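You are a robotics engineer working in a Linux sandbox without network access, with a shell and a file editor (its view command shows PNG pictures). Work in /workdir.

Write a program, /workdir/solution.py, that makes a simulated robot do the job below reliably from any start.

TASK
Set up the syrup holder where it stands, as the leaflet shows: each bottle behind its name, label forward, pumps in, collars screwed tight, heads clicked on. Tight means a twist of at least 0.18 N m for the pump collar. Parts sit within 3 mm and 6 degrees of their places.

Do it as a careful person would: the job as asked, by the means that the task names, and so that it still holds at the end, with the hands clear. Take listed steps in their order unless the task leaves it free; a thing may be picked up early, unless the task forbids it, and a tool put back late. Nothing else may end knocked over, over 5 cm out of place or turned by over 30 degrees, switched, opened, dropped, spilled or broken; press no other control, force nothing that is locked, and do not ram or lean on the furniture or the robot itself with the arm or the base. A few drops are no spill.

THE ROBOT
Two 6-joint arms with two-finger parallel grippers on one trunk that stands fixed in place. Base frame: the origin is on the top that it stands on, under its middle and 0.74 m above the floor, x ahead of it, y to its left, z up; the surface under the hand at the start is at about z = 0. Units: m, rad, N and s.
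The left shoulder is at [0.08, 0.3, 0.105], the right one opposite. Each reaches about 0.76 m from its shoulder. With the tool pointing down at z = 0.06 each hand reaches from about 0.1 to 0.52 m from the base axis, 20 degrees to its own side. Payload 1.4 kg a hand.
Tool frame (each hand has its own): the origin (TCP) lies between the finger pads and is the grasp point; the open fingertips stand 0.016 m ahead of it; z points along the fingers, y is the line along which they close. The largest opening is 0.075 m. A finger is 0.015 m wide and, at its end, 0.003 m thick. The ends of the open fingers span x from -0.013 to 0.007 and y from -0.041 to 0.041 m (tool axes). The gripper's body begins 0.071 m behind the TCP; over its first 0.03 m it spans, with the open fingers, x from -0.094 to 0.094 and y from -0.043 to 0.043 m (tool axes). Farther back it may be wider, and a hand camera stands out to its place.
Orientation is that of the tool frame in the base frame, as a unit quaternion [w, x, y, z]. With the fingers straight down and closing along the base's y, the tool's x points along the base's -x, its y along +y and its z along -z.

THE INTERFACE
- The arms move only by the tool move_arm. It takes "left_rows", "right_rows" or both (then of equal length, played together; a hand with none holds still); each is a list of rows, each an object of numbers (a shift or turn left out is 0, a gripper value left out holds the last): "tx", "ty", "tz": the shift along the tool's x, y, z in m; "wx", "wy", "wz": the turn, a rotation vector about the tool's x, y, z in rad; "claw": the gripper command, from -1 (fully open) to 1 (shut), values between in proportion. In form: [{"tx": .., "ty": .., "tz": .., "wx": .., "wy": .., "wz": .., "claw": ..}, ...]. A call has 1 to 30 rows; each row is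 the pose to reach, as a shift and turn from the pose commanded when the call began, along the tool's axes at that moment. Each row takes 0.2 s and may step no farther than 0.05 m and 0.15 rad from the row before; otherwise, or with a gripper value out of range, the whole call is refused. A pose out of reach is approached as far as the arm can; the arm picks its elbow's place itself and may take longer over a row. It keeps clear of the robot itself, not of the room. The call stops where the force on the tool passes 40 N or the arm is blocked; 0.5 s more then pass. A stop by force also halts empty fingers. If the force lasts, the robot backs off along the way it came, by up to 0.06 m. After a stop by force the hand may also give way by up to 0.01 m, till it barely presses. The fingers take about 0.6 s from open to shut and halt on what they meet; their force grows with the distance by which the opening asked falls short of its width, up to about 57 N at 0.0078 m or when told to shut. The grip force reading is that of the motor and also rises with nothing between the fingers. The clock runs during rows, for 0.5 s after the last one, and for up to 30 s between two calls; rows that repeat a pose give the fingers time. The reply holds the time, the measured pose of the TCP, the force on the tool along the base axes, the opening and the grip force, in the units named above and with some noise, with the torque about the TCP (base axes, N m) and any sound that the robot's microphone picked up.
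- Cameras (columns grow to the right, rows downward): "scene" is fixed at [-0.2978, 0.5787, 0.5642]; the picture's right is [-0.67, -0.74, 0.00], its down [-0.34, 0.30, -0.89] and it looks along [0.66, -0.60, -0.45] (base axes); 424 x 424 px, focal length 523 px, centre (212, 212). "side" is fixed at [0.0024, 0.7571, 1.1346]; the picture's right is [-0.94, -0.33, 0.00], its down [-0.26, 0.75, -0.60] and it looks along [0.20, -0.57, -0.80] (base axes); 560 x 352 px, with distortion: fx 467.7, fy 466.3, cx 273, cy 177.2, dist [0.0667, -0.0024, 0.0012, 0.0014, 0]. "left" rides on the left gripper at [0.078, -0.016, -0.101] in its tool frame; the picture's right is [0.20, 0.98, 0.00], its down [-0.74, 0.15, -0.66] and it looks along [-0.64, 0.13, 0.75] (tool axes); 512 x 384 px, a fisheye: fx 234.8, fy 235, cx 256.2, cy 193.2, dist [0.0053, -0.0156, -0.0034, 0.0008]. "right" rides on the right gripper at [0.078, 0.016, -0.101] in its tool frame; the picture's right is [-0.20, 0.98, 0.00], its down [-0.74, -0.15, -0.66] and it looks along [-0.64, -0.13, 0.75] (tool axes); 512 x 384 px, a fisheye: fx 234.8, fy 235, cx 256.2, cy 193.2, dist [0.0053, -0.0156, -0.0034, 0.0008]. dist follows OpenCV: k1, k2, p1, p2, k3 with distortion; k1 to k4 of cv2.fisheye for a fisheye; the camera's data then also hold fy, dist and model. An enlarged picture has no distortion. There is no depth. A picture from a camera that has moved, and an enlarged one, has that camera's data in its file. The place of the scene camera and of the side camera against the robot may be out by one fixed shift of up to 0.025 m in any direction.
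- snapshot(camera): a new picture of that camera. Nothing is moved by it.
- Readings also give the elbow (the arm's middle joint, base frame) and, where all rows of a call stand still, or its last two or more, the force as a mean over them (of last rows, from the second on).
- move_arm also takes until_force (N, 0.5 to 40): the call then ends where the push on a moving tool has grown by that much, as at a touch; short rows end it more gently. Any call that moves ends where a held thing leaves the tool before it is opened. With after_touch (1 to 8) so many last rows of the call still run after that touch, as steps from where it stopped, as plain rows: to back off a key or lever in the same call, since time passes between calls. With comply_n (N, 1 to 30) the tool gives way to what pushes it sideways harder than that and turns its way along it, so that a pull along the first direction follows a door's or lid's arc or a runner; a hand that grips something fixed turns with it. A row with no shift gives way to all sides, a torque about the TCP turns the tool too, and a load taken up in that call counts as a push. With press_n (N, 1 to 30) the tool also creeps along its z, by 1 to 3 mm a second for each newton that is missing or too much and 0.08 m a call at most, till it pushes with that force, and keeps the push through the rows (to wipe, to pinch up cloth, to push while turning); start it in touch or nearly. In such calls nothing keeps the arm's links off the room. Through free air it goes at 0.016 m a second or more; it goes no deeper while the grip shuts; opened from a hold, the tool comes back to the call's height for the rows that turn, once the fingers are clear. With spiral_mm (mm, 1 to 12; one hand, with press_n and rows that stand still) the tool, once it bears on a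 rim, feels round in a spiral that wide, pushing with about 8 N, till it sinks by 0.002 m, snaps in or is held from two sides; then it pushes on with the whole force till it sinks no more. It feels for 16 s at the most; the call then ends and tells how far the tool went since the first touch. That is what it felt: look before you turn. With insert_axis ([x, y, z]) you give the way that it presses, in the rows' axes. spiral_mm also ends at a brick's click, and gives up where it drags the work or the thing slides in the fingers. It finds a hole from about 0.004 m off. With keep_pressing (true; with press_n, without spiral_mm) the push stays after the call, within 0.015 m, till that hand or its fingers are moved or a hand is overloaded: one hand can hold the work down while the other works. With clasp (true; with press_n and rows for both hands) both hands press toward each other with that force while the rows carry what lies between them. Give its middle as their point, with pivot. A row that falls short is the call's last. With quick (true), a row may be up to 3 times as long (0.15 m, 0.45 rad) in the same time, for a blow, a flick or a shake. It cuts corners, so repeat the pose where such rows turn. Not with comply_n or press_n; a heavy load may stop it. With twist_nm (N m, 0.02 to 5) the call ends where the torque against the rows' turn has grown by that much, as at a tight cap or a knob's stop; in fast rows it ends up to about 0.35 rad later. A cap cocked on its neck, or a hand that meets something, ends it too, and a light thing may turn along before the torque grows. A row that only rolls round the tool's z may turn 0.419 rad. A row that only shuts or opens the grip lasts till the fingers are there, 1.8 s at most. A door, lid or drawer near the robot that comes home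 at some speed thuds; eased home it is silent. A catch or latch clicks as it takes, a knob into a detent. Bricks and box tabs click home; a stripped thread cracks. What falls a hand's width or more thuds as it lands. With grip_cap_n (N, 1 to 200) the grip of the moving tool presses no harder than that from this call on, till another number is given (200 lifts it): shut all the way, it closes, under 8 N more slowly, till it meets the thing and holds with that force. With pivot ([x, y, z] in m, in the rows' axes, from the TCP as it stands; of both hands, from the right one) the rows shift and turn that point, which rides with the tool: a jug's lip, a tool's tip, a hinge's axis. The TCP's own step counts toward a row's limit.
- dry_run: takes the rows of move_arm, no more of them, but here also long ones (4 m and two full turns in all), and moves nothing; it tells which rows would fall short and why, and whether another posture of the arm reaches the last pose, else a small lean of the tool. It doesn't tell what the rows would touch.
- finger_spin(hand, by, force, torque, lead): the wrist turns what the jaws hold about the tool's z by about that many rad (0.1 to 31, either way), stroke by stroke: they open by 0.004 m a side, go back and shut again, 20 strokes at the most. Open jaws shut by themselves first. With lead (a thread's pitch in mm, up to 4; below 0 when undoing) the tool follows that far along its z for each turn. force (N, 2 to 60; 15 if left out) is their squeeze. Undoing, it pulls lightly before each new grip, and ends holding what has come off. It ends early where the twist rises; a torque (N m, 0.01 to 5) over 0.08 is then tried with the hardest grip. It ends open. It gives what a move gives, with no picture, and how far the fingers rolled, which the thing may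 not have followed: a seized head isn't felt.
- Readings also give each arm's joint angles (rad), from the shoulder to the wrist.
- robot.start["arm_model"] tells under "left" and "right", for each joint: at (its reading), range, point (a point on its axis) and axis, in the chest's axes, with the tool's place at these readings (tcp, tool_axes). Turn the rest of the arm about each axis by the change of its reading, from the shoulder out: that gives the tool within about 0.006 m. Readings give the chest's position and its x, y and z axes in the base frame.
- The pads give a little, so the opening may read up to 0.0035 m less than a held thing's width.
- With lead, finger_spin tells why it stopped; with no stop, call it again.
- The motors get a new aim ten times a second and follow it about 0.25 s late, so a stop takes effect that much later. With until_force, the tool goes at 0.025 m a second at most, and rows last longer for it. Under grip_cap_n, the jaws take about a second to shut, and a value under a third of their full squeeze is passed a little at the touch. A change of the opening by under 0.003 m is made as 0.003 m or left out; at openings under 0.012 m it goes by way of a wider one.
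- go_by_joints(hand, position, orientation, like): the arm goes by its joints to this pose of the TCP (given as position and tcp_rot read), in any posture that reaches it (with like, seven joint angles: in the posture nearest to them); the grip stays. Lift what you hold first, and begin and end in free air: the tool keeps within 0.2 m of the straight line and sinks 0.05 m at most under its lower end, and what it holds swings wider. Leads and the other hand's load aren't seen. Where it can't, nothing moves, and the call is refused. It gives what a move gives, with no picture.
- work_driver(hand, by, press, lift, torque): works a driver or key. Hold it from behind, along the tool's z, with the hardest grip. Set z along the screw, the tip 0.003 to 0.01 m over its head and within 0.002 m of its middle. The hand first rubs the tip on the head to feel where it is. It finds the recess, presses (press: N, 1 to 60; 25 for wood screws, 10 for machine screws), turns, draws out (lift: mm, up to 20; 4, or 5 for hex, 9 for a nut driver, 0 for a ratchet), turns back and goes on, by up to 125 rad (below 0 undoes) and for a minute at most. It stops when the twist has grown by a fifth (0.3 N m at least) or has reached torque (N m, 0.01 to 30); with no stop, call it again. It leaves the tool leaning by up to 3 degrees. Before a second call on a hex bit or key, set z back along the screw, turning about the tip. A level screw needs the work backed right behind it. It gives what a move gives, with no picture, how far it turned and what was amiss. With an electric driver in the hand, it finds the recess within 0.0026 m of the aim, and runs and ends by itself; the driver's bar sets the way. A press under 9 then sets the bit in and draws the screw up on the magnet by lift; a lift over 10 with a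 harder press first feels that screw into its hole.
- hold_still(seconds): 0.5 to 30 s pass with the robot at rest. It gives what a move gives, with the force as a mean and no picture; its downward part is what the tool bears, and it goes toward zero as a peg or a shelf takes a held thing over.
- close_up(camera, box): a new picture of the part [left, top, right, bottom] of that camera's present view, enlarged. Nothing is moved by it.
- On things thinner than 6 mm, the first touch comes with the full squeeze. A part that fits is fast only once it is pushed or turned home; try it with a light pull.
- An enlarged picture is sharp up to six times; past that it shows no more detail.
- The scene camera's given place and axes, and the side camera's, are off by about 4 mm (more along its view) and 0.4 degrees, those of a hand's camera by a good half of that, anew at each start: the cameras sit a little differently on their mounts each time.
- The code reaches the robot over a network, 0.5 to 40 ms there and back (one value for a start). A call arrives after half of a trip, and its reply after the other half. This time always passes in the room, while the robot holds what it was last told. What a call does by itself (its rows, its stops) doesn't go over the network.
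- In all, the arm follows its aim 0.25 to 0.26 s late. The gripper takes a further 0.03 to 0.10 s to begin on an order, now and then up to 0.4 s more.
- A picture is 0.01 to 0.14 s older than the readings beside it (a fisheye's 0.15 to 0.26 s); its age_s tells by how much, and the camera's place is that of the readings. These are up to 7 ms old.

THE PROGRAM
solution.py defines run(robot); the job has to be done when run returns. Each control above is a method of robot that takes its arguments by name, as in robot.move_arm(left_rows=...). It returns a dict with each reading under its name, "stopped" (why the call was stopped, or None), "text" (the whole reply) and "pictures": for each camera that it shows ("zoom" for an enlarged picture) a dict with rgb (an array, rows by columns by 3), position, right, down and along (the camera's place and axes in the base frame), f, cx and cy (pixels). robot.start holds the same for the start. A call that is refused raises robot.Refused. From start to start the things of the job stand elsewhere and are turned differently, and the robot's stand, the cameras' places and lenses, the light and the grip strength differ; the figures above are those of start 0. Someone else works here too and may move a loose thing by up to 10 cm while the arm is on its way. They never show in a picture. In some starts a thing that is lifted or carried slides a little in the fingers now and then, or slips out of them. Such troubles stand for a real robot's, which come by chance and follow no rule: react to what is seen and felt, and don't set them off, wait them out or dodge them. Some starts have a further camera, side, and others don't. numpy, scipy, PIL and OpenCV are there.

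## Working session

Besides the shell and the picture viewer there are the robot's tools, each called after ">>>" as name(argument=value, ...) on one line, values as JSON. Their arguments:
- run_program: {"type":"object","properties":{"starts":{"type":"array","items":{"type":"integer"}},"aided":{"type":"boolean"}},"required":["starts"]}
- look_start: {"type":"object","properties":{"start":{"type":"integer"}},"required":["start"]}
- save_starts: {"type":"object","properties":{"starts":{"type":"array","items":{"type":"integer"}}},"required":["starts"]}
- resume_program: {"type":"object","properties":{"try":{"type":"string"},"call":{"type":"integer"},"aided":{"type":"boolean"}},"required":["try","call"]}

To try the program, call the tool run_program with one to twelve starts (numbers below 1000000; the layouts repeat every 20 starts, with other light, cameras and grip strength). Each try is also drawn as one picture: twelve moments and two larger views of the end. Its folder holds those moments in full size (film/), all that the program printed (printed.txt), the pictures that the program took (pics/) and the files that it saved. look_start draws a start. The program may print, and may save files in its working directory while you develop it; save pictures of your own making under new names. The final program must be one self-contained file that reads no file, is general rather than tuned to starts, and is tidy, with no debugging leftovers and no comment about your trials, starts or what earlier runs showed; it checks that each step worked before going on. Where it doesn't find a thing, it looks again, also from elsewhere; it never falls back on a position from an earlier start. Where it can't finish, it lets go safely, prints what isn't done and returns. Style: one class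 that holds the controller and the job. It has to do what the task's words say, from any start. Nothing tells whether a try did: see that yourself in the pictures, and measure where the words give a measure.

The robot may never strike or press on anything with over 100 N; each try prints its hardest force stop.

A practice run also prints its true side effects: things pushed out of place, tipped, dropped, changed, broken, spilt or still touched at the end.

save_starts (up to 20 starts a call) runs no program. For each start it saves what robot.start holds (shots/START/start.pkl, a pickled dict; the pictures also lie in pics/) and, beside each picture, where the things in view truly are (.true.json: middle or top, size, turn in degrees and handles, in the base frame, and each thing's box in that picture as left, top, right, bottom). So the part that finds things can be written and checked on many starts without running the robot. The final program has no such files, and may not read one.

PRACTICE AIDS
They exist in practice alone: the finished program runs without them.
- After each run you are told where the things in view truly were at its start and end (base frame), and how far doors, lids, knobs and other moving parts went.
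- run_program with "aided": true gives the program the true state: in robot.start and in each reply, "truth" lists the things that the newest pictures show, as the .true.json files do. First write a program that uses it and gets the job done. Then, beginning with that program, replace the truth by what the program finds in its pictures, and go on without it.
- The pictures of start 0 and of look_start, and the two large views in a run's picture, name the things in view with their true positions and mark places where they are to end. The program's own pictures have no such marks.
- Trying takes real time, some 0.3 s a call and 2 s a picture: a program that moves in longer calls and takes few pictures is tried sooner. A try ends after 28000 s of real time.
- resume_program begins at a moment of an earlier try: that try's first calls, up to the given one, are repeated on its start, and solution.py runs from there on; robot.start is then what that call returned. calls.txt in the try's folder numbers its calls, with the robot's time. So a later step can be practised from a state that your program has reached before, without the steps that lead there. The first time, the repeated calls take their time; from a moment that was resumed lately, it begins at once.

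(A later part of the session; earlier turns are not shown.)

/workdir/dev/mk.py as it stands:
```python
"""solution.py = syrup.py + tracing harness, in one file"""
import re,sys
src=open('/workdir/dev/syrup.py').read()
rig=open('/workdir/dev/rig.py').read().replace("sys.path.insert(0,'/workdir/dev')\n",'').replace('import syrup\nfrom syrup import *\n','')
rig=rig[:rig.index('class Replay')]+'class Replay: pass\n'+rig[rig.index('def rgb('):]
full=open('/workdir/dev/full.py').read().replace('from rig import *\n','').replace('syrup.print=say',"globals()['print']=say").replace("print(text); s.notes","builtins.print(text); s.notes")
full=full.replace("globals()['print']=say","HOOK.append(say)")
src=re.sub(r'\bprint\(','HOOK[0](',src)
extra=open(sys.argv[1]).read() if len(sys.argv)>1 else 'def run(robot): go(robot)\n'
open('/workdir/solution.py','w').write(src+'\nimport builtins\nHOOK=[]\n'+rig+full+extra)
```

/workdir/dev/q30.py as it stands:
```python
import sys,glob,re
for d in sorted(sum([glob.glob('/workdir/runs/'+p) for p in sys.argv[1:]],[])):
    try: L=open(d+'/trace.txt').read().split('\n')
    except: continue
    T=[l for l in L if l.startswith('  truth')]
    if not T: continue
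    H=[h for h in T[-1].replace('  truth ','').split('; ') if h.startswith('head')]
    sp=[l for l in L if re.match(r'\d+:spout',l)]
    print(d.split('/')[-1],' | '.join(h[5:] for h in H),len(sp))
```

```bash
cd /workdir/dev; pkill -f dry3.py; cp syrup.py vers/syrup_044.py; python mk.py
```

```text
(no output)
```

>>> run_program(starts=[269,289,309,285,305,286,306,294], aided=true)

```text
start 269: the program ran to its end; ended at 1298 s after 851 calls; force stops 0; side effects: none; picture: runs/044_start269/film.png
truly, at the start (base frame, m): vanilla syrup bottle middle [0.37, 0.152, 0.073], turned -90.0 degrees; syrup pump middle [0.375, -0.012, 0.094], turned -90.0 degrees; caramel syrup bottle middle [0.37, 0.064, 0.073], turned -90.0 degrees; syrup pump middle [0.375, -0.077, 0.094], turned -90.0 degrees; mint syrup bottle middle [0.381, 0.245, 0.073], turned 115.0 degrees; syrup pump middle [0.375, -0.142, 0.094], turned -90.0 degrees; pump collar middle [0.173, 0.235, 0.017], turned 90.0 degrees; pump head middle [0.162, -0.109, 0.019], turned 175.0 degrees; pump collar middle [0.241, 0.235, 0.017], turned 90.0 degrees; pump head middle [0.232, -0.136, 0.019], turned 0.0 degrees; pump collar middle [0.303, 0.235, 0.017], turned 90.0 degrees; pump head middle [0.315, -0.118, 0.019], turned 178.0 degrees; syrup leaflet middle [0.519, -0.426, 0.133], turned -91.0 degrees; syrup holder middle [0.215, 0.05, 0.025], turned -90.0 degrees; small drying board middle [0.285, 0.05, 0.067], turned -90.0 degrees; teal t-shirt middle [0.256, -0.687, 0.037], its own corners (two of the hem, then the upper outer ends) [[0.24, -0.705, 0.005], [0.249, -0.654, 0.006], [0.22, -0.599, 0.005], [0.306, -0.732, 0.005]], the middle of its top edge [0.253, -0.659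, 0.068], 18% lying open
truly, at the end (base frame, m): vanilla syrup bottle middle [0.215, 0.125, 0.081], turned -93.0 degrees; syrup pump middle [0.215, 0.05, 0.106], turned -67.0 degrees; caramel syrup bottle middle [0.215, 0.05, 0.081], turned -87.0 degrees; syrup pump middle [0.216, -0.025, 0.106], turned -107.0 degrees; mint syrup bottle middle [0.215, -0.025, 0.081], turned -92.0 degrees; syrup pump middle [0.215, 0.125, 0.106], turned -81.0 degrees; pump collar middle [0.215, 0.125, 0.143], turned -38.0 degrees; pump head middle [0.2, 0.05, 0.186], turned -89.0 degrees; pump collar middle [0.215, -0.025, 0.143], turned 123.0 degrees; pump head middle [0.2, 0.125, 0.186], turned -91.0 degrees; pump collar middle [0.215, 0.05, 0.143], turned 94.0 degrees; pump head middle [0.2, -0.025, 0.186], turned -91.0 degrees; syrup leaflet middle [0.519, -0.426, 0.133], turned -91.0 degrees; syrup holder middle [0.215, 0.05, 0.025], turned -90.0 degrees; small drying board middle [0.285, 0.05, 0.067], turned -90.0 degrees; teal t-shirt middle [0.256, -0.687, 0.037], its own corners (two of the hem, then the upper outer ends) [[0.24, -0.705, 0.005], [0.249, -0.654, 0.006], [0.22, -0.599, 0.005], [0.306, -0.732, 0.005]], the middle of its top edge [0.253, -0.659, 0.068], 18% lying open
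end calls 851 min 38 87:the mint slipped out. 684:spout -39.1 740:spout 106.7 754:spout 29.9

start 289: the program ran to its end; ended at 1296 s after 783 calls; force stops 0; side effects: none; picture: runs/044_start289/film.png
truly, at the start (base frame, m): vanilla syrup bottle middle [0.37, 0.152, 0.073], turned -90.0 degrees; syrup pump middle [0.375, -0.012, 0.094], turned -90.0 degrees; caramel syrup bottle middle [0.37, 0.064, 0.073], turned -90.0 degrees; syrup pump middle [0.375, -0.077, 0.094], turned -90.0 degrees; mint syrup bottle middle [0.381, 0.245, 0.073], turned 115.0 degrees; syrup pump middle [0.375, -0.142, 0.094], turned -90.0 degrees; pump collar middle [0.173, 0.235, 0.017], turned 90.0 degrees; pump head middle [0.162, -0.109, 0.019], turned 175.0 degrees; pump collar middle [0.241, 0.235, 0.017], turned 90.0 degrees; pump head middle [0.232, -0.136, 0.019], turned 0.0 degrees; pump collar middle [0.303, 0.235, 0.017], turned 90.0 degrees; pump head middle [0.315, -0.118, 0.019], turned 178.0 degrees; syrup leaflet middle [0.519, -0.426, 0.133], turned -91.0 degrees; syrup holder middle [0.215, 0.05, 0.025], turned -90.0 degrees; small drying board middle [0.285, 0.05, 0.067], turned -90.0 degrees; teal t-shirt middle [0.256, -0.687, 0.037], its own corners (two of the hem, then the upper outer ends) [[0.24, -0.705, 0.005], [0.249, -0.654, 0.006], [0.22, -0.599, 0.005], [0.306, -0.732, 0.005]], the middle of its top edge [0.253, -0.659, 0.068], 18% lying open
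truly, at the end (base frame, m): vanilla syrup bottle middle [0.215, 0.125, 0.081], turned -93.0 degrees; syrup pump middle [0.215, 0.051, 0.106], turned -79.0 degrees; caramel syrup bottle middle [0.215, 0.05, 0.081], turned -87.0 degrees; syrup pump middle [0.216, -0.024, 0.106], turned -62.0 degrees; mint syrup bottle middle [0.215, -0.025, 0.081], turned -93.0 degrees; syrup pump middle [0.215, 0.125, 0.106], turned -85.0 degrees; pump collar middle [0.215, 0.125, 0.143], turned -43.0 degrees; pump head middle [0.2, 0.051, 0.187], turned -90.0 degrees; pump collar middle [0.215, -0.025, 0.143], turned 118.0 degrees; pump head middle [0.199, 0.125, 0.186], turned -91.0 degrees; pump collar middle [0.215, 0.05, 0.143], turned 104.0 degrees; pump head middle [0.2, -0.024, 0.186], turned -91.0 degrees; syrup leaflet middle [0.519, -0.426, 0.133], turned -91.0 degrees; syrup holder middle [0.215, 0.05, 0.025], turned -90.0 degrees; small drying board middle [0.285, 0.05, 0.067], turned -90.0 degrees; teal t-shirt middle [0.256, -0.687, 0.037], its own corners (two of the hem, then the upper outer ends) [[0.24, -0.705, 0.005], [0.249, -0.654, 0.006], [0.22, -0.599, 0.005], [0.306, -0.732, 0.005]], the middle of its top edge [0.253, -0.659, 0.068], 18% lying open
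end calls 783 min 36 624:spout -28.9 671:spout 111.9 685:spout 34.1

start 309: the program ran to its end; ended at 1226 s after 765 calls; force stops 0; side effects: none; picture: runs/044_start309/film.png
truly, at the start (base frame, m): vanilla syrup bottle middle [0.37, 0.152, 0.073], turned -90.0 degrees; syrup pump middle [0.375, -0.012, 0.094], turned -90.0 degrees; caramel syrup bottle middle [0.37, 0.064, 0.073], turned -90.0 degrees; syrup pump middle [0.375, -0.077, 0.094], turned -90.0 degrees; mint syrup bottle middle [0.381, 0.245, 0.073], turned 115.0 degrees; syrup pump middle [0.375, -0.142, 0.094], turned -90.0 degrees; pump collar middle [0.173, 0.235, 0.017], turned 90.0 degrees; pump head middle [0.162, -0.109, 0.019], turned 175.0 degrees; pump collar middle [0.241, 0.235, 0.017], turned 90.0 degrees; pump head middle [0.232, -0.136, 0.019], turned 0.0 degrees; pump collar middle [0.303, 0.235, 0.017], turned 90.0 degrees; pump head middle [0.315, -0.118, 0.019], turned 178.0 degrees; syrup leaflet middle [0.519, -0.426, 0.133], turned -91.0 degrees; syrup holder middle [0.215, 0.05, 0.025], turned -90.0 degrees; small drying board middle [0.285, 0.05, 0.067], turned -90.0 degrees; teal t-shirt middle [0.256, -0.687, 0.037], its own corners (two of the hem, then the upper outer ends) [[0.24, -0.705, 0.005], [0.249, -0.654, 0.006], [0.22, -0.599, 0.005], [0.306, -0.732, 0.005]], the middle of its top edge [0.253, -0.659, 0.068], 18% lying open
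truly, at the end (base frame, m): vanilla syrup bottle middle [0.215, 0.125, 0.081], turned -93.0 degrees; syrup pump middle [0.216, 0.05, 0.106], turned -78.0 degrees; caramel syrup bottle middle [0.215, 0.05, 0.081], turned -87.0 degrees; syrup pump middle [0.216, -0.024, 0.106], turned -63.0 degrees; mint syrup bottle middle [0.215, -0.025, 0.081], turned -92.0 degrees; syrup pump middle [0.215, 0.125, 0.106], turned -82.0 degrees; pump collar middle [0.215, 0.125, 0.143], turned 119.0 degrees; pump head middle [0.2, 0.05, 0.187], turned -89.0 degrees; pump collar middle [0.215, -0.025, 0.143], turned 119.0 degrees; pump head middle [0.2, 0.125, 0.186], turned -91.0 degrees; pump collar middle [0.215, 0.05, 0.143], turned 107.0 degrees; pump head middle [0.201, -0.024, 0.186], turned -91.0 degrees; syrup leaflet middle [0.519, -0.426, 0.133], turned -91.0 degrees; syrup holder middle [0.215, 0.05, 0.025], turned -90.0 degrees; small drying board middle [0.285, 0.05, 0.067], turned -90.0 degrees; teal t-shirt middle [0.256, -0.687, 0.037], its own corners (two of the hem, then the upper outer ends) [[0.24, -0.705, 0.005], [0.249, -0.654, 0.006], [0.22, -0.599, 0.005], [0.306, -0.732, 0.005]], the middle of its top edge [0.253, -0.659, 0.068], 18% lying open
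end calls 765 min 34 612:spout -30.1 656:spout 109.0 670:spout 32.5

start 285: the program ran to its end; ended at 1119 s after 719 calls; force stops 0; side effects: none; picture: runs/044_start285/film.png
truly, at the start (base frame, m): vanilla syrup bottle middle [0.4, 0.106, 0.073], turned -177.0 degrees; syrup pump middle [0.425, -0.062, 0.094], turned -90.0 degrees; caramel syrup bottle middle [0.42, 0.014, 0.073], turned -90.0 degrees; syrup pump middle [0.425, -0.127, 0.094], turned -90.0 degrees; mint syrup bottle middle [0.42, 0.19, 0.073], turned -90.0 degrees; syrup pump middle [0.425, -0.192, 0.094], turned -90.0 degrees; pump collar middle [0.223, 0.185, 0.017], turned 90.0 degrees; pump head middle [0.194, -0.161, 0.019], turned -82.0 degrees; pump collar middle [0.291, 0.185, 0.017], turned 90.0 degrees; pump head middle [0.282, -0.186, 0.019], turned 0.0 degrees; pump collar middle [0.353, 0.185, 0.017], turned 90.0 degrees; pump head middle [0.361, -0.166, 0.019], turned 18.0 degrees; syrup leaflet middle [0.546, -0.459, 0.133], turned -90.0 degrees; small drying board middle [0.335, 0.0, 0.067], turned -90.0 degrees; syrup holder middle [0.265, 0.0, 0.025], turned -90.0 degrees; yellow bar cloth middle [0.321, 0.699, 0.023], its own corners [[0.331, 0.802, 0.012], [0.331, 0.694, 0.005], [0.335, 0.575, 0.038], [0.234, 0.734, 0.005]], 33% lying open
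truly, at the end (base frame, m): vanilla syrup bottle middle [0.266, 0.074, 0.081], turned -92.0 degrees; syrup pump middle [0.265, -0.075, 0.106], turned -93.0 degrees; caramel syrup bottle middle [0.265, 0.0, 0.081], turned -92.0 degrees; syrup pump middle [0.266, 0.074, 0.106], turned -63.0 degrees; mint syrup bottle middle [0.265, -0.075, 0.081], turned -93.0 degrees; syrup pump middle [0.265, -0.001, 0.106], turned -94.0 degrees; pump collar middle [0.265, -0.075, 0.143], turned 125.0 degrees; pump head middle [0.251, 0.075, 0.186], turned -92.0 degrees; pump collar middle [0.265, 0.0, 0.143], turned 34.0 degrees; pump head middle [0.249, -0.001, 0.186], turned -90.0 degrees; pump collar middle [0.266, 0.074, 0.143], turned 67.0 degrees; pump head middle [0.25, -0.075, 0.186], turned -90.0 degrees; syrup leaflet middle [0.546, -0.459, 0.133], turned -90.0 degrees; syrup holder middle [0.265, 0.0, 0.025], turned -90.0 degrees; small drying board middle [0.335, 0.0, 0.067], turned -90.0 degrees; yellow bar cloth middle [0.321, 0.699, 0.023], its own corners [[0.331, 0.802, 0.012], [0.331, 0.694, 0.005], [0.335, 0.575, 0.038], [0.234, 0.734, 0.005]], 33% lying open
end calls 719 min 32 680:spout -39.4

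start 305: the program ran to its end; ended at 1132 s after 717 calls; force stops 0; side effects: none; picture: runs/044_start305/film.png
truly, at the start (base frame, m): vanilla syrup bottle middle [0.4, 0.106, 0.073], turned -177.0 degrees; syrup pump middle [0.425, -0.062, 0.094], turned -90.0 degrees; caramel syrup bottle middle [0.42, 0.014, 0.073], turned -90.0 degrees; syrup pump middle [0.425, -0.127, 0.094], turned -90.0 degrees; mint syrup bottle middle [0.42, 0.19, 0.073], turned -90.0 degrees; syrup pump middle [0.425, -0.192, 0.094], turned -90.0 degrees; pump collar middle [0.223, 0.185, 0.017], turned 90.0 degrees; pump head middle [0.194, -0.161, 0.019], turned -82.0 degrees; pump collar middle [0.291, 0.185, 0.017], turned 90.0 degrees; pump head middle [0.282, -0.186, 0.019], turned 0.0 degrees; pump collar middle [0.353, 0.185, 0.017], turned 90.0 degrees; pump head middle [0.361, -0.166, 0.019], turned 18.0 degrees; syrup leaflet middle [0.546, -0.459, 0.133], turned -90.0 degrees; small drying board middle [0.335, 0.0, 0.067], turned -90.0 degrees; syrup holder middle [0.265, 0.0, 0.025], turned -90.0 degrees; yellow bar cloth middle [0.321, 0.699, 0.023], its own corners [[0.331, 0.802, 0.012], [0.331, 0.694, 0.005], [0.335, 0.575, 0.038], [0.234, 0.734, 0.005]], 33% lying open
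truly, at the end (base frame, m): vanilla syrup bottle middle [0.266, 0.075, 0.081], turned -92.0 degrees; syrup pump middle [0.265, -0.075, 0.106], turned -92.0 degrees; caramel syrup bottle middle [0.265, 0.0, 0.081], turned -93.0 degrees; syrup pump middle [0.266, 0.075, 0.106], turned -53.0 degrees; mint syrup bottle middle [0.265, -0.075, 0.081], turned -92.0 degrees; syrup pump middle [0.265, 0.001, 0.106], turned -44.0 degrees; pump collar middle [0.265, -0.075, 0.143], turned 133.0 degrees; pump head middle [0.25, 0.075, 0.186], turned -91.0 degrees; pump collar middle [0.265, 0.0, 0.143], turned 33.0 degrees; pump head middle [0.25, 0.001, 0.186], turned -91.0 degrees; pump collar middle [0.266, 0.075, 0.143], turned 68.0 degrees; pump head middle [0.25, -0.075, 0.186], turned -92.0 degrees; syrup leaflet middle [0.546, -0.459, 0.133], turned -90.0 degrees; syrup holder middle [0.265, 0.0, 0.025], turned -90.0 degrees; small drying board middle [0.335, 0.0, 0.067], turned -90.0 degrees; yellow bar cloth middle [0.321, 0.699, 0.023], its own corners [[0.331, 0.802, 0.012], [0.331, 0.694, 0.005], [0.335, 0.575, 0.038], [0.234, 0.734, 0.005]], 33% lying open
end calls 717 min 32

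start 286: the program ran to its end; ended at 1206 s after 796 calls; force stops 0; side effects: none; picture: runs/044_start286/film.png
truly, at the start (base frame, m): vanilla syrup bottle middle [0.42, 0.102, 0.073], turned -90.0 degrees; syrup pump middle [0.425, -0.062, 0.094], turned -90.0 degrees; caramel syrup bottle middle [0.401, 0.015, 0.073], turned 139.0 degrees; syrup pump middle [0.425, -0.127, 0.094], turned -90.0 degrees; mint syrup bottle middle [0.42, 0.19, 0.073], turned -90.0 degrees; syrup pump middle [0.425, -0.192, 0.094], turned -90.0 degrees; pump collar middle [0.223, 0.185, 0.017], turned 90.0 degrees; pump head middle [0.22, -0.186, 0.019], turned 0.0 degrees; pump collar middle [0.291, 0.185, 0.017], turned 90.0 degrees; pump head middle [0.282, -0.186, 0.019], turned 0.0 degrees; pump collar middle [0.353, 0.185, 0.017], turned 90.0 degrees; pump head middle [0.351, -0.168, 0.019], turned -25.0 degrees; syrup leaflet middle [0.581, -0.456, 0.133], turned -90.0 degrees; small drying board middle [0.335, 0.0, 0.067], turned -90.0 degrees; syrup holder middle [0.265, 0.0, 0.025], turned -90.0 degrees; yellow bar cloth middle [0.321, 0.699, 0.023], its own corners [[0.331, 0.802, 0.012], [0.331, 0.694, 0.005], [0.335, 0.575, 0.038], [0.234, 0.734, 0.005]], 33% lying open
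truly, at the end (base frame, m): vanilla syrup bottle middle [0.266, 0.075, 0.081], turned -92.0 degrees; syrup pump middle [0.265, -0.075, 0.106], turned -88.0 degrees; caramel syrup bottle middle [0.265, 0.0, 0.081], turned -92.0 degrees; syrup pump middle [0.266, 0.001, 0.106], turned -65.0 degrees; mint syrup bottle middle [0.265, -0.075, 0.081], turned -92.0 degrees; syrup pump middle [0.266, 0.074, 0.106], turned -86.0 degrees; pump collar middle [0.265, -0.075, 0.143], turned 136.0 degrees; pump head middle [0.25, 0.074, 0.186], turned -89.0 degrees; pump collar middle [0.265, 0.0, 0.143], turned 108.0 degrees; pump head middle [0.251, 0.001, 0.186], turned -91.0 degrees; pump collar middle [0.266, 0.075, 0.143], turned 75.0 degrees; pump head middle [0.249, -0.075, 0.185], turned -90.0 degrees; syrup leaflet middle [0.581, -0.456, 0.133], turned -90.0 degrees; syrup holder middle [0.265, 0.0, 0.025], turned -90.0 degrees; small drying board middle [0.335, 0.0, 0.067], turned -90.0 degrees; yellow bar cloth middle [0.321, 0.699, 0.023], its own corners [[0.331, 0.802, 0.012], [0.331, 0.694, 0.005], [0.335, 0.575, 0.038], [0.234, 0.734, 0.005]], 33% lying open
end calls 796 min 36

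start 306: the program ran to its end; ended at 1130 s after 705 calls; force stops 0; side effects: none; picture: runs/044_start306/film.png
truly, at the start (base frame, m): vanilla syrup bottle middle [0.42, 0.102, 0.073], turned -90.0 degrees; syrup pump middle [0.425, -0.062, 0.094], turned -90.0 degrees; caramel syrup bottle middle [0.401, 0.015, 0.073], turned 139.0 degrees; syrup pump middle [0.425, -0.127, 0.094], turned -90.0 degrees; mint syrup bottle middle [0.42, 0.19, 0.073], turned -90.0 degrees; syrup pump middle [0.425, -0.192, 0.094], turned -90.0 degrees; pump collar middle [0.223, 0.185, 0.017], turned 90.0 degrees; pump head middle [0.22, -0.186, 0.019], turned 0.0 degrees; pump collar middle [0.291, 0.185, 0.017], turned 90.0 degrees; pump head middle [0.282, -0.186, 0.019], turned 0.0 degrees; pump collar middle [0.353, 0.185, 0.017], turned 90.0 degrees; pump head middle [0.351, -0.168, 0.019], turned -25.0 degrees; syrup leaflet middle [0.581, -0.456, 0.133], turned -90.0 degrees; small drying board middle [0.335, 0.0, 0.067], turned -90.0 degrees; syrup holder middle [0.265, 0.0, 0.025], turned -90.0 degrees; yellow bar cloth middle [0.321, 0.699, 0.023], its own corners [[0.331, 0.802, 0.012], [0.331, 0.694, 0.005], [0.335, 0.575, 0.038], [0.234, 0.734, 0.005]], 33% lying open
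truly, at the end (base frame, m): vanilla syrup bottle middle [0.266, 0.075, 0.081], turned -92.0 degrees; syrup pump middle [0.266, -0.074, 0.106], turned -75.0 degrees; caramel syrup bottle middle [0.265, 0.0, 0.081], turned -92.0 degrees; syrup pump middle [0.265, 0.0, 0.106], turned -103.0 degrees; mint syrup bottle middle [0.265, -0.075, 0.081], turned -92.0 degrees; syrup pump middle [0.265, 0.075, 0.106], turned -82.0 degrees; pump collar middle [0.265, -0.075, 0.143], turned 142.0 degrees; pump head middle [0.25, 0.076, 0.186], turned -91.0 degrees; pump collar middle [0.265, 0.0, 0.143], turned 53.0 degrees; pump head middle [0.249, 0.0, 0.186], turned -91.0 degrees; pump collar middle [0.266, 0.075, 0.143], turned 79.0 degrees; pump head middle [0.25, -0.074, 0.185], turned -91.0 degrees; syrup leaflet middle [0.581, -0.456, 0.133], turned -90.0 degrees; syrup holder middle [0.265, 0.0, 0.025], turned -90.0 degrees; small drying board middle [0.335, 0.0, 0.067], turned -90.0 degrees; yellow bar cloth middle [0.321, 0.699, 0.023], its own corners [[0.331, 0.802, 0.012], [0.331, 0.694, 0.005], [0.335, 0.575, 0.038], [0.234, 0.734, 0.005]], 33% lying open
end calls 705 min 32

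start 294: the program ran to its end; ended at 1057 s after 643 calls; force stops 0; side effects: none; picture: runs/044_start294/film.png
truly, at the start (base frame, m): vanilla syrup bottle middle [0.42, 0.102, 0.073], turned -90.0 degrees; syrup pump middle [0.425, -0.062, 0.094], turned -90.0 degrees; caramel syrup bottle middle [0.402, -0.004, 0.073], turned 168.0 degrees; syrup pump middle [0.425, -0.127, 0.094], turned -90.0 degrees; mint syrup bottle middle [0.42, 0.19, 0.073], turned -90.0 degrees; syrup pump middle [0.425, -0.192, 0.094], turned -90.0 degrees; pump collar middle [0.205, 0.171, 0.017], turned -24.0 degrees; pump head middle [0.217, -0.171, 0.019], turned 87.0 degrees; pump collar middle [0.291, 0.185, 0.017], turned 90.0 degrees; pump head middle [0.282, -0.186, 0.019], turned 0.0 degrees; pump collar middle [0.353, 0.185, 0.017], turned 90.0 degrees; pump head middle [0.344, -0.186, 0.019], turned 0.0 degrees; syrup leaflet middle [0.561, -0.495, 0.133], turned -94.0 degrees; small drying board middle [0.335, 0.0, 0.067], turned -90.0 degrees; syrup holder middle [0.265, 0.0, 0.025], turned -90.0 degrees; yellow bar cloth middle [0.321, 0.699, 0.023], its own corners [[0.331, 0.802, 0.012], [0.331, 0.694, 0.005], [0.335, 0.575, 0.038], [0.234, 0.734, 0.005]], 33% lying open
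truly, at the end (base frame, m): vanilla syrup bottle middle [0.265, 0.075, 0.081], turned -90.0 degrees; syrup pump middle [0.266, -0.075, 0.106], turned -103.0 degrees; caramel syrup bottle middle [0.265, 0.0, 0.081], turned -87.0 degrees; syrup pump middle [0.265, 0.0, 0.106], turned -76.0 degrees; mint syrup bottle middle [0.266, -0.075, 0.081], turned -92.0 degrees; syrup pump middle [0.265, 0.074, 0.106], turned -36.0 degrees; pump collar middle [0.266, -0.075, 0.143], turned 36.0 degrees; pump head middle [0.249, 0.0, 0.186], turned -90.0 degrees; pump collar middle [0.265, 0.0, 0.143], turned 113.0 degrees; pump head middle [0.249, 0.074, 0.186], turned -89.0 degrees; pump collar middle [0.265, 0.075, 0.143], turned 77.0 degrees; pump head middle [0.25, -0.075, 0.186], turned -90.0 degrees; syrup leaflet middle [0.561, -0.495, 0.133], turned -94.0 degrees; small drying board middle [0.335, 0.0, 0.067], turned -90.0 degrees; syrup holder middle [0.265, 0.0, 0.025], turned -90.0 degrees; yellow bar cloth middle [0.321, 0.699, 0.023], its own corners [[0.331, 0.802, 0.012], [0.331, 0.694, 0.005], [0.335, 0.575, 0.038], [0.234, 0.734, 0.005]], 33% lying open
end calls 643 min 29 554:spout 90.7 568:spout 20.0
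```

```bash
cd /workdir/dev; python q30.py '044*'; python q34.py '044*' | head -20; cat > q36.py <<'E'
import sys,glob,re,numpy as np
# moves with open fingers that end with a large force and a large lag: likely contacts
for d in sorted(sum([glob.glob('/workdir/runs/'+p) for p in sys.argv[1:]],[])):
    L=open(d+'/trace.txt').read().split('\n'); step=take=''
    for l in L:
        if l.startswith('####'): step=l.split()[1]; take=''
        if l.startswith('  take'): take=' '.join(l.split()[1:2]+l.split(')')[1].split()[:3])
        m=re.match(r'  move (\d+) (\w) by \[(.*?)\] (\d+)° off \[(.*?)\] \[(.*?)\] F \[(.*?)\] w (.*)',l)
        if m:
            F=np.array(m[7].split(),float); off=np.array(m[5].split(),float); w=float(m[8])
            if np.linalg.norm(F)>8 and (w>40 and w<60 or 30<w<33) and np.linalg.norm(off)>2: print(d[-8:],step,take,m[1],m[2],'by',m[3],'off',off,'F',F,w)
E
python q36.py '042*' '043*' '044*' | cut -c1-170
```

```text
044_start269 200 50 186 y-89 t1 | 200 125 186 y-91 t1 | 200 -25 186 y-91 t1 3
044_start285 251 75 186 y-92 t1 | 249 -1 186 y-90 t1 | 250 -75 186 y-90 t2 1
044_start286 250 74 186 y-89 t0 | 251 1 186 y-91 t1 | 249 -75 185 y-90 t1 0
044_start289 200 51 187 y-90 t1 | 199 125 186 y-91 t1 | 200 -24 186 y-91 t1 3
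044_start294 249 0 186 y-90 t1 | 249 74 186 y-89 t0 | 250 -75 186 y-90 t1 2
044_start305 250 75 186 y-91 t0 | 250 1 186 y-91 t0 | 250 -75 186 y-92 t1 0
044_start306 250 76 186 y-91 t0 | 249 0 186 y-91 t0 | 250 -74 185 y-91 t2 0
044_start309 200 50 187 y-89 t1 | 200 125 186 y-91 t1 | 201 -24 186 y-91 t2 3
24 5
044_start285 560 pre 45:0.89 41:0.88 |6 0.4/-0.0 43:0.95 41:0.90
044_start285 606 pre 24:1.00 26:0.73 |6 0.4/0.8 23:1.00 27:0.85
044_start286 650 pre 27:1.00 51:0.76 |6 0.4/0.7 27:1.00 49:0.86
044_start305 592 pre 23:0.91 30:0.90 |6 0.5/0.9 23:0.91 30:0.83
044_start305 607 pre 23:0.87 30:0.83 |6 2.5/-0.0 23:0.83 30:1.00
ok:
044_start285 671 pre 48:0.88 20:0.85 |6 0.4/3.9 48:0.88 20:0.80 SNAP |19 0.2/12.5
044_start305 682 pre 28:0.96 34:0.76 |6 0.4/3.7 27:0.96 35:0.80 SNAP |19 0.4/12.4
044_start306 610 pre 32:1.00 15:1.00 |6 0.4/3.3 32:1.00 15:1.00 SNAP |19 0.2/12.1
044_start269 675 pre 33:1.00 16:0.62 |6 0.5/3.3 31:1.00 19:1.00 SNAP |19 0.1/12.2
044_start306 669 pre 38:0.65 36:0.69 |6 0.6/5.8 42:0.68 37:0.59 SNAP |19 0.4/15.5
044_start269 816 pre 42:0.98 50:0.78 |6 1.0/3.5 42:0.95 52:0.69 SNAP |19 0.6/12.1
044_start309 730 pre 42:1.00 - |6 1.0/3.3 42:1.00 - SNAP |19 0.4/12.2
044_start289 747 pre 42:1.00 - |6 3.2/4.3 42:1.00 - SNAP |19 3.1/13.3

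044_start269 731 pre 18:0.44 42:0.93 |6 0.0/2.6 15:0.33 41:0.93 SNAP |19 0.5/11.9
044_start309 647 pre 16:0.38 37:0.92 |6 0.1/3.2 15:0.33 37:0.92 SNAP |19 1.1/12.4
044_start306 669 pre 38:0.65 36:0.69 |6 0.6/5.8 42:0.68 37:0.59 SNAP |19 0.4/15.5
044_start269 675 pre 33:1.00 16:0.62 |6 0.5/3.3 31:1.00 19:1.00 SNAP |19 0.1/12.2
start240 tighten  455 l by -6.7 -3.8 -1.2 off [-0.   0.1 -4.2] F [-3.  6. -5.] 49.0
start242 put_bottle caramel left -40/26 -40/26 147 l by 139.7  81.7  -9.7 off [1.  0.8 5.7] F [-8.  5. -6.] 43.1
start245 put_bottle caramel left -39/34 -38/34 113 l by -18.5  16.   31.6 off [ 1.2 -1.4  1.6] F [-2.  5. -6.] 43.2
start246 put_head head right 67/43 2/42 706 r by  0.7  2.9 -1.7 off [ 0.  -1.2  2.1] F [-3. -4.  8.] 43.8
start248 put_bottle caramel left -72/34 -3/34 85 l by 155.9  96.  -16.4 off [0.6 1.5 2.4] F [ 8. -4.  4.] 43.4
start248 put_bottle caramel right 6/34 66/34 118 r by -0.8  2.1  1.7 off [ 1.2  0.4 -4.5] F [6. 6. 4.] 43.0
start254 put_collar collar left -109/33 -40/33 287 l by -17.1  14.5  33.1 off [-0.8 -1.1 -1.9] F [-0.  6. -6.] 52.8
start254 tighten  300 r by  5.5 -5.1 -1.1 off [ 1.1  0.5 -2.4] F [-5. -4. -6.] 48.6
start254 tighten  492 l by -8.1 -6.4 -0.6 off [ 1.   0.5 -2.9] F [-5.  6. -6.] 49.4
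start260 put_head head right 118/41 29/40 636 r by -23.5 -12.8  29.7 off [-3.3  1.6 -1.7] F [3. 7. 4.] 43.7
start262 put_bottle caramel left -38/27 -37/26 97 l by 142.8 100.3 -12.2 off [-0.1  2.2  2.8] F [-9.  5. -6.] 43.7
start265 put_bottle mint left -49/26 -49/26 55 l by 200.2 -10.3 -48.9 off [-1.6 -1.5 -1.1] F [-7. -0. -5.] 43.0
start265 tighten  291 r by -136.7  103.8  -43.  off [ 0.8 -2.   1.9] F [-4. -5. -6.] 48.8
start269 put_head head right 61/41 102/42 683 r by  6.4 10.6 -9.3 off [-2.1 -3.6  1.6] F [-6. -6.  7.] 43.6
start269 put_head head right 61/41 102/42 685 r by  2.3  3.7 -1.7 off [-0.2 -1.4  1.9] F [-7. -7. 10.] 43.6
start276 put_collar collar right 26/26 35/26 299 r by  -17.   273.1 -134.7 off [ 1.7 -0.4  3.5] F [ 3. 10.  2.] 52.8
start286 tighten  463 l by -10.4  -3.3   0.1 off [-0.9 -0.2 -2.4] F [-3.  6. -5.] 49.1
start286 tighten  484 l by -9.6 -3.8 -0.5 off [-1.  -0.5 -3.2] F [-3.  8. -6.] 49.1
start289 tighten  360 r by  8.3 -1.8  1.8 off [ 0.5  0.2 -2.2] F [-5. -5. -4.] 49.5
start306 put_head head right 109/41 19/40 585 r by -25.   -7.9  30.2 off [-2.6 -1.3 -3.4] F [ 1. -6. -6.] 43.8
```

```bash
cd /workdir; cp dev/syrup.py solution.py; cmp dev/syrup.py dev/vers/syrup_044.py; wc -l solution.py; python -c "import ast;ast.parse(open('solution.py').read())"; grep -n "open(\|pickle\|truth\|trace" solution.py | head; ps aux --sort=-%cpu | head -5
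```

```text
1620 solution.py
USER       PID %CPU %MEM    VSZ   RSS TTY      STAT START   TIME COMMAND
root         1  0.6  0.3  63116 12532 ?        S<Ll Dec25   6:43 /process_api --firecracker-init --addr 0.0.0.0:2024 --max-ws-buffer-size 32768 --block-local-connections --log-vsock-port 5002 --control-vsock-port 5001 --listen-vsock-port 2024 --tcp-readiness-only --auth-required
root     10715  0.4  0.0      0     0 ?        I    05:40   0:52 [kdamond.0]
root        43  0.1  0.0      0     0 ?        SN   Dec25   1:29 [khugepaged]
```

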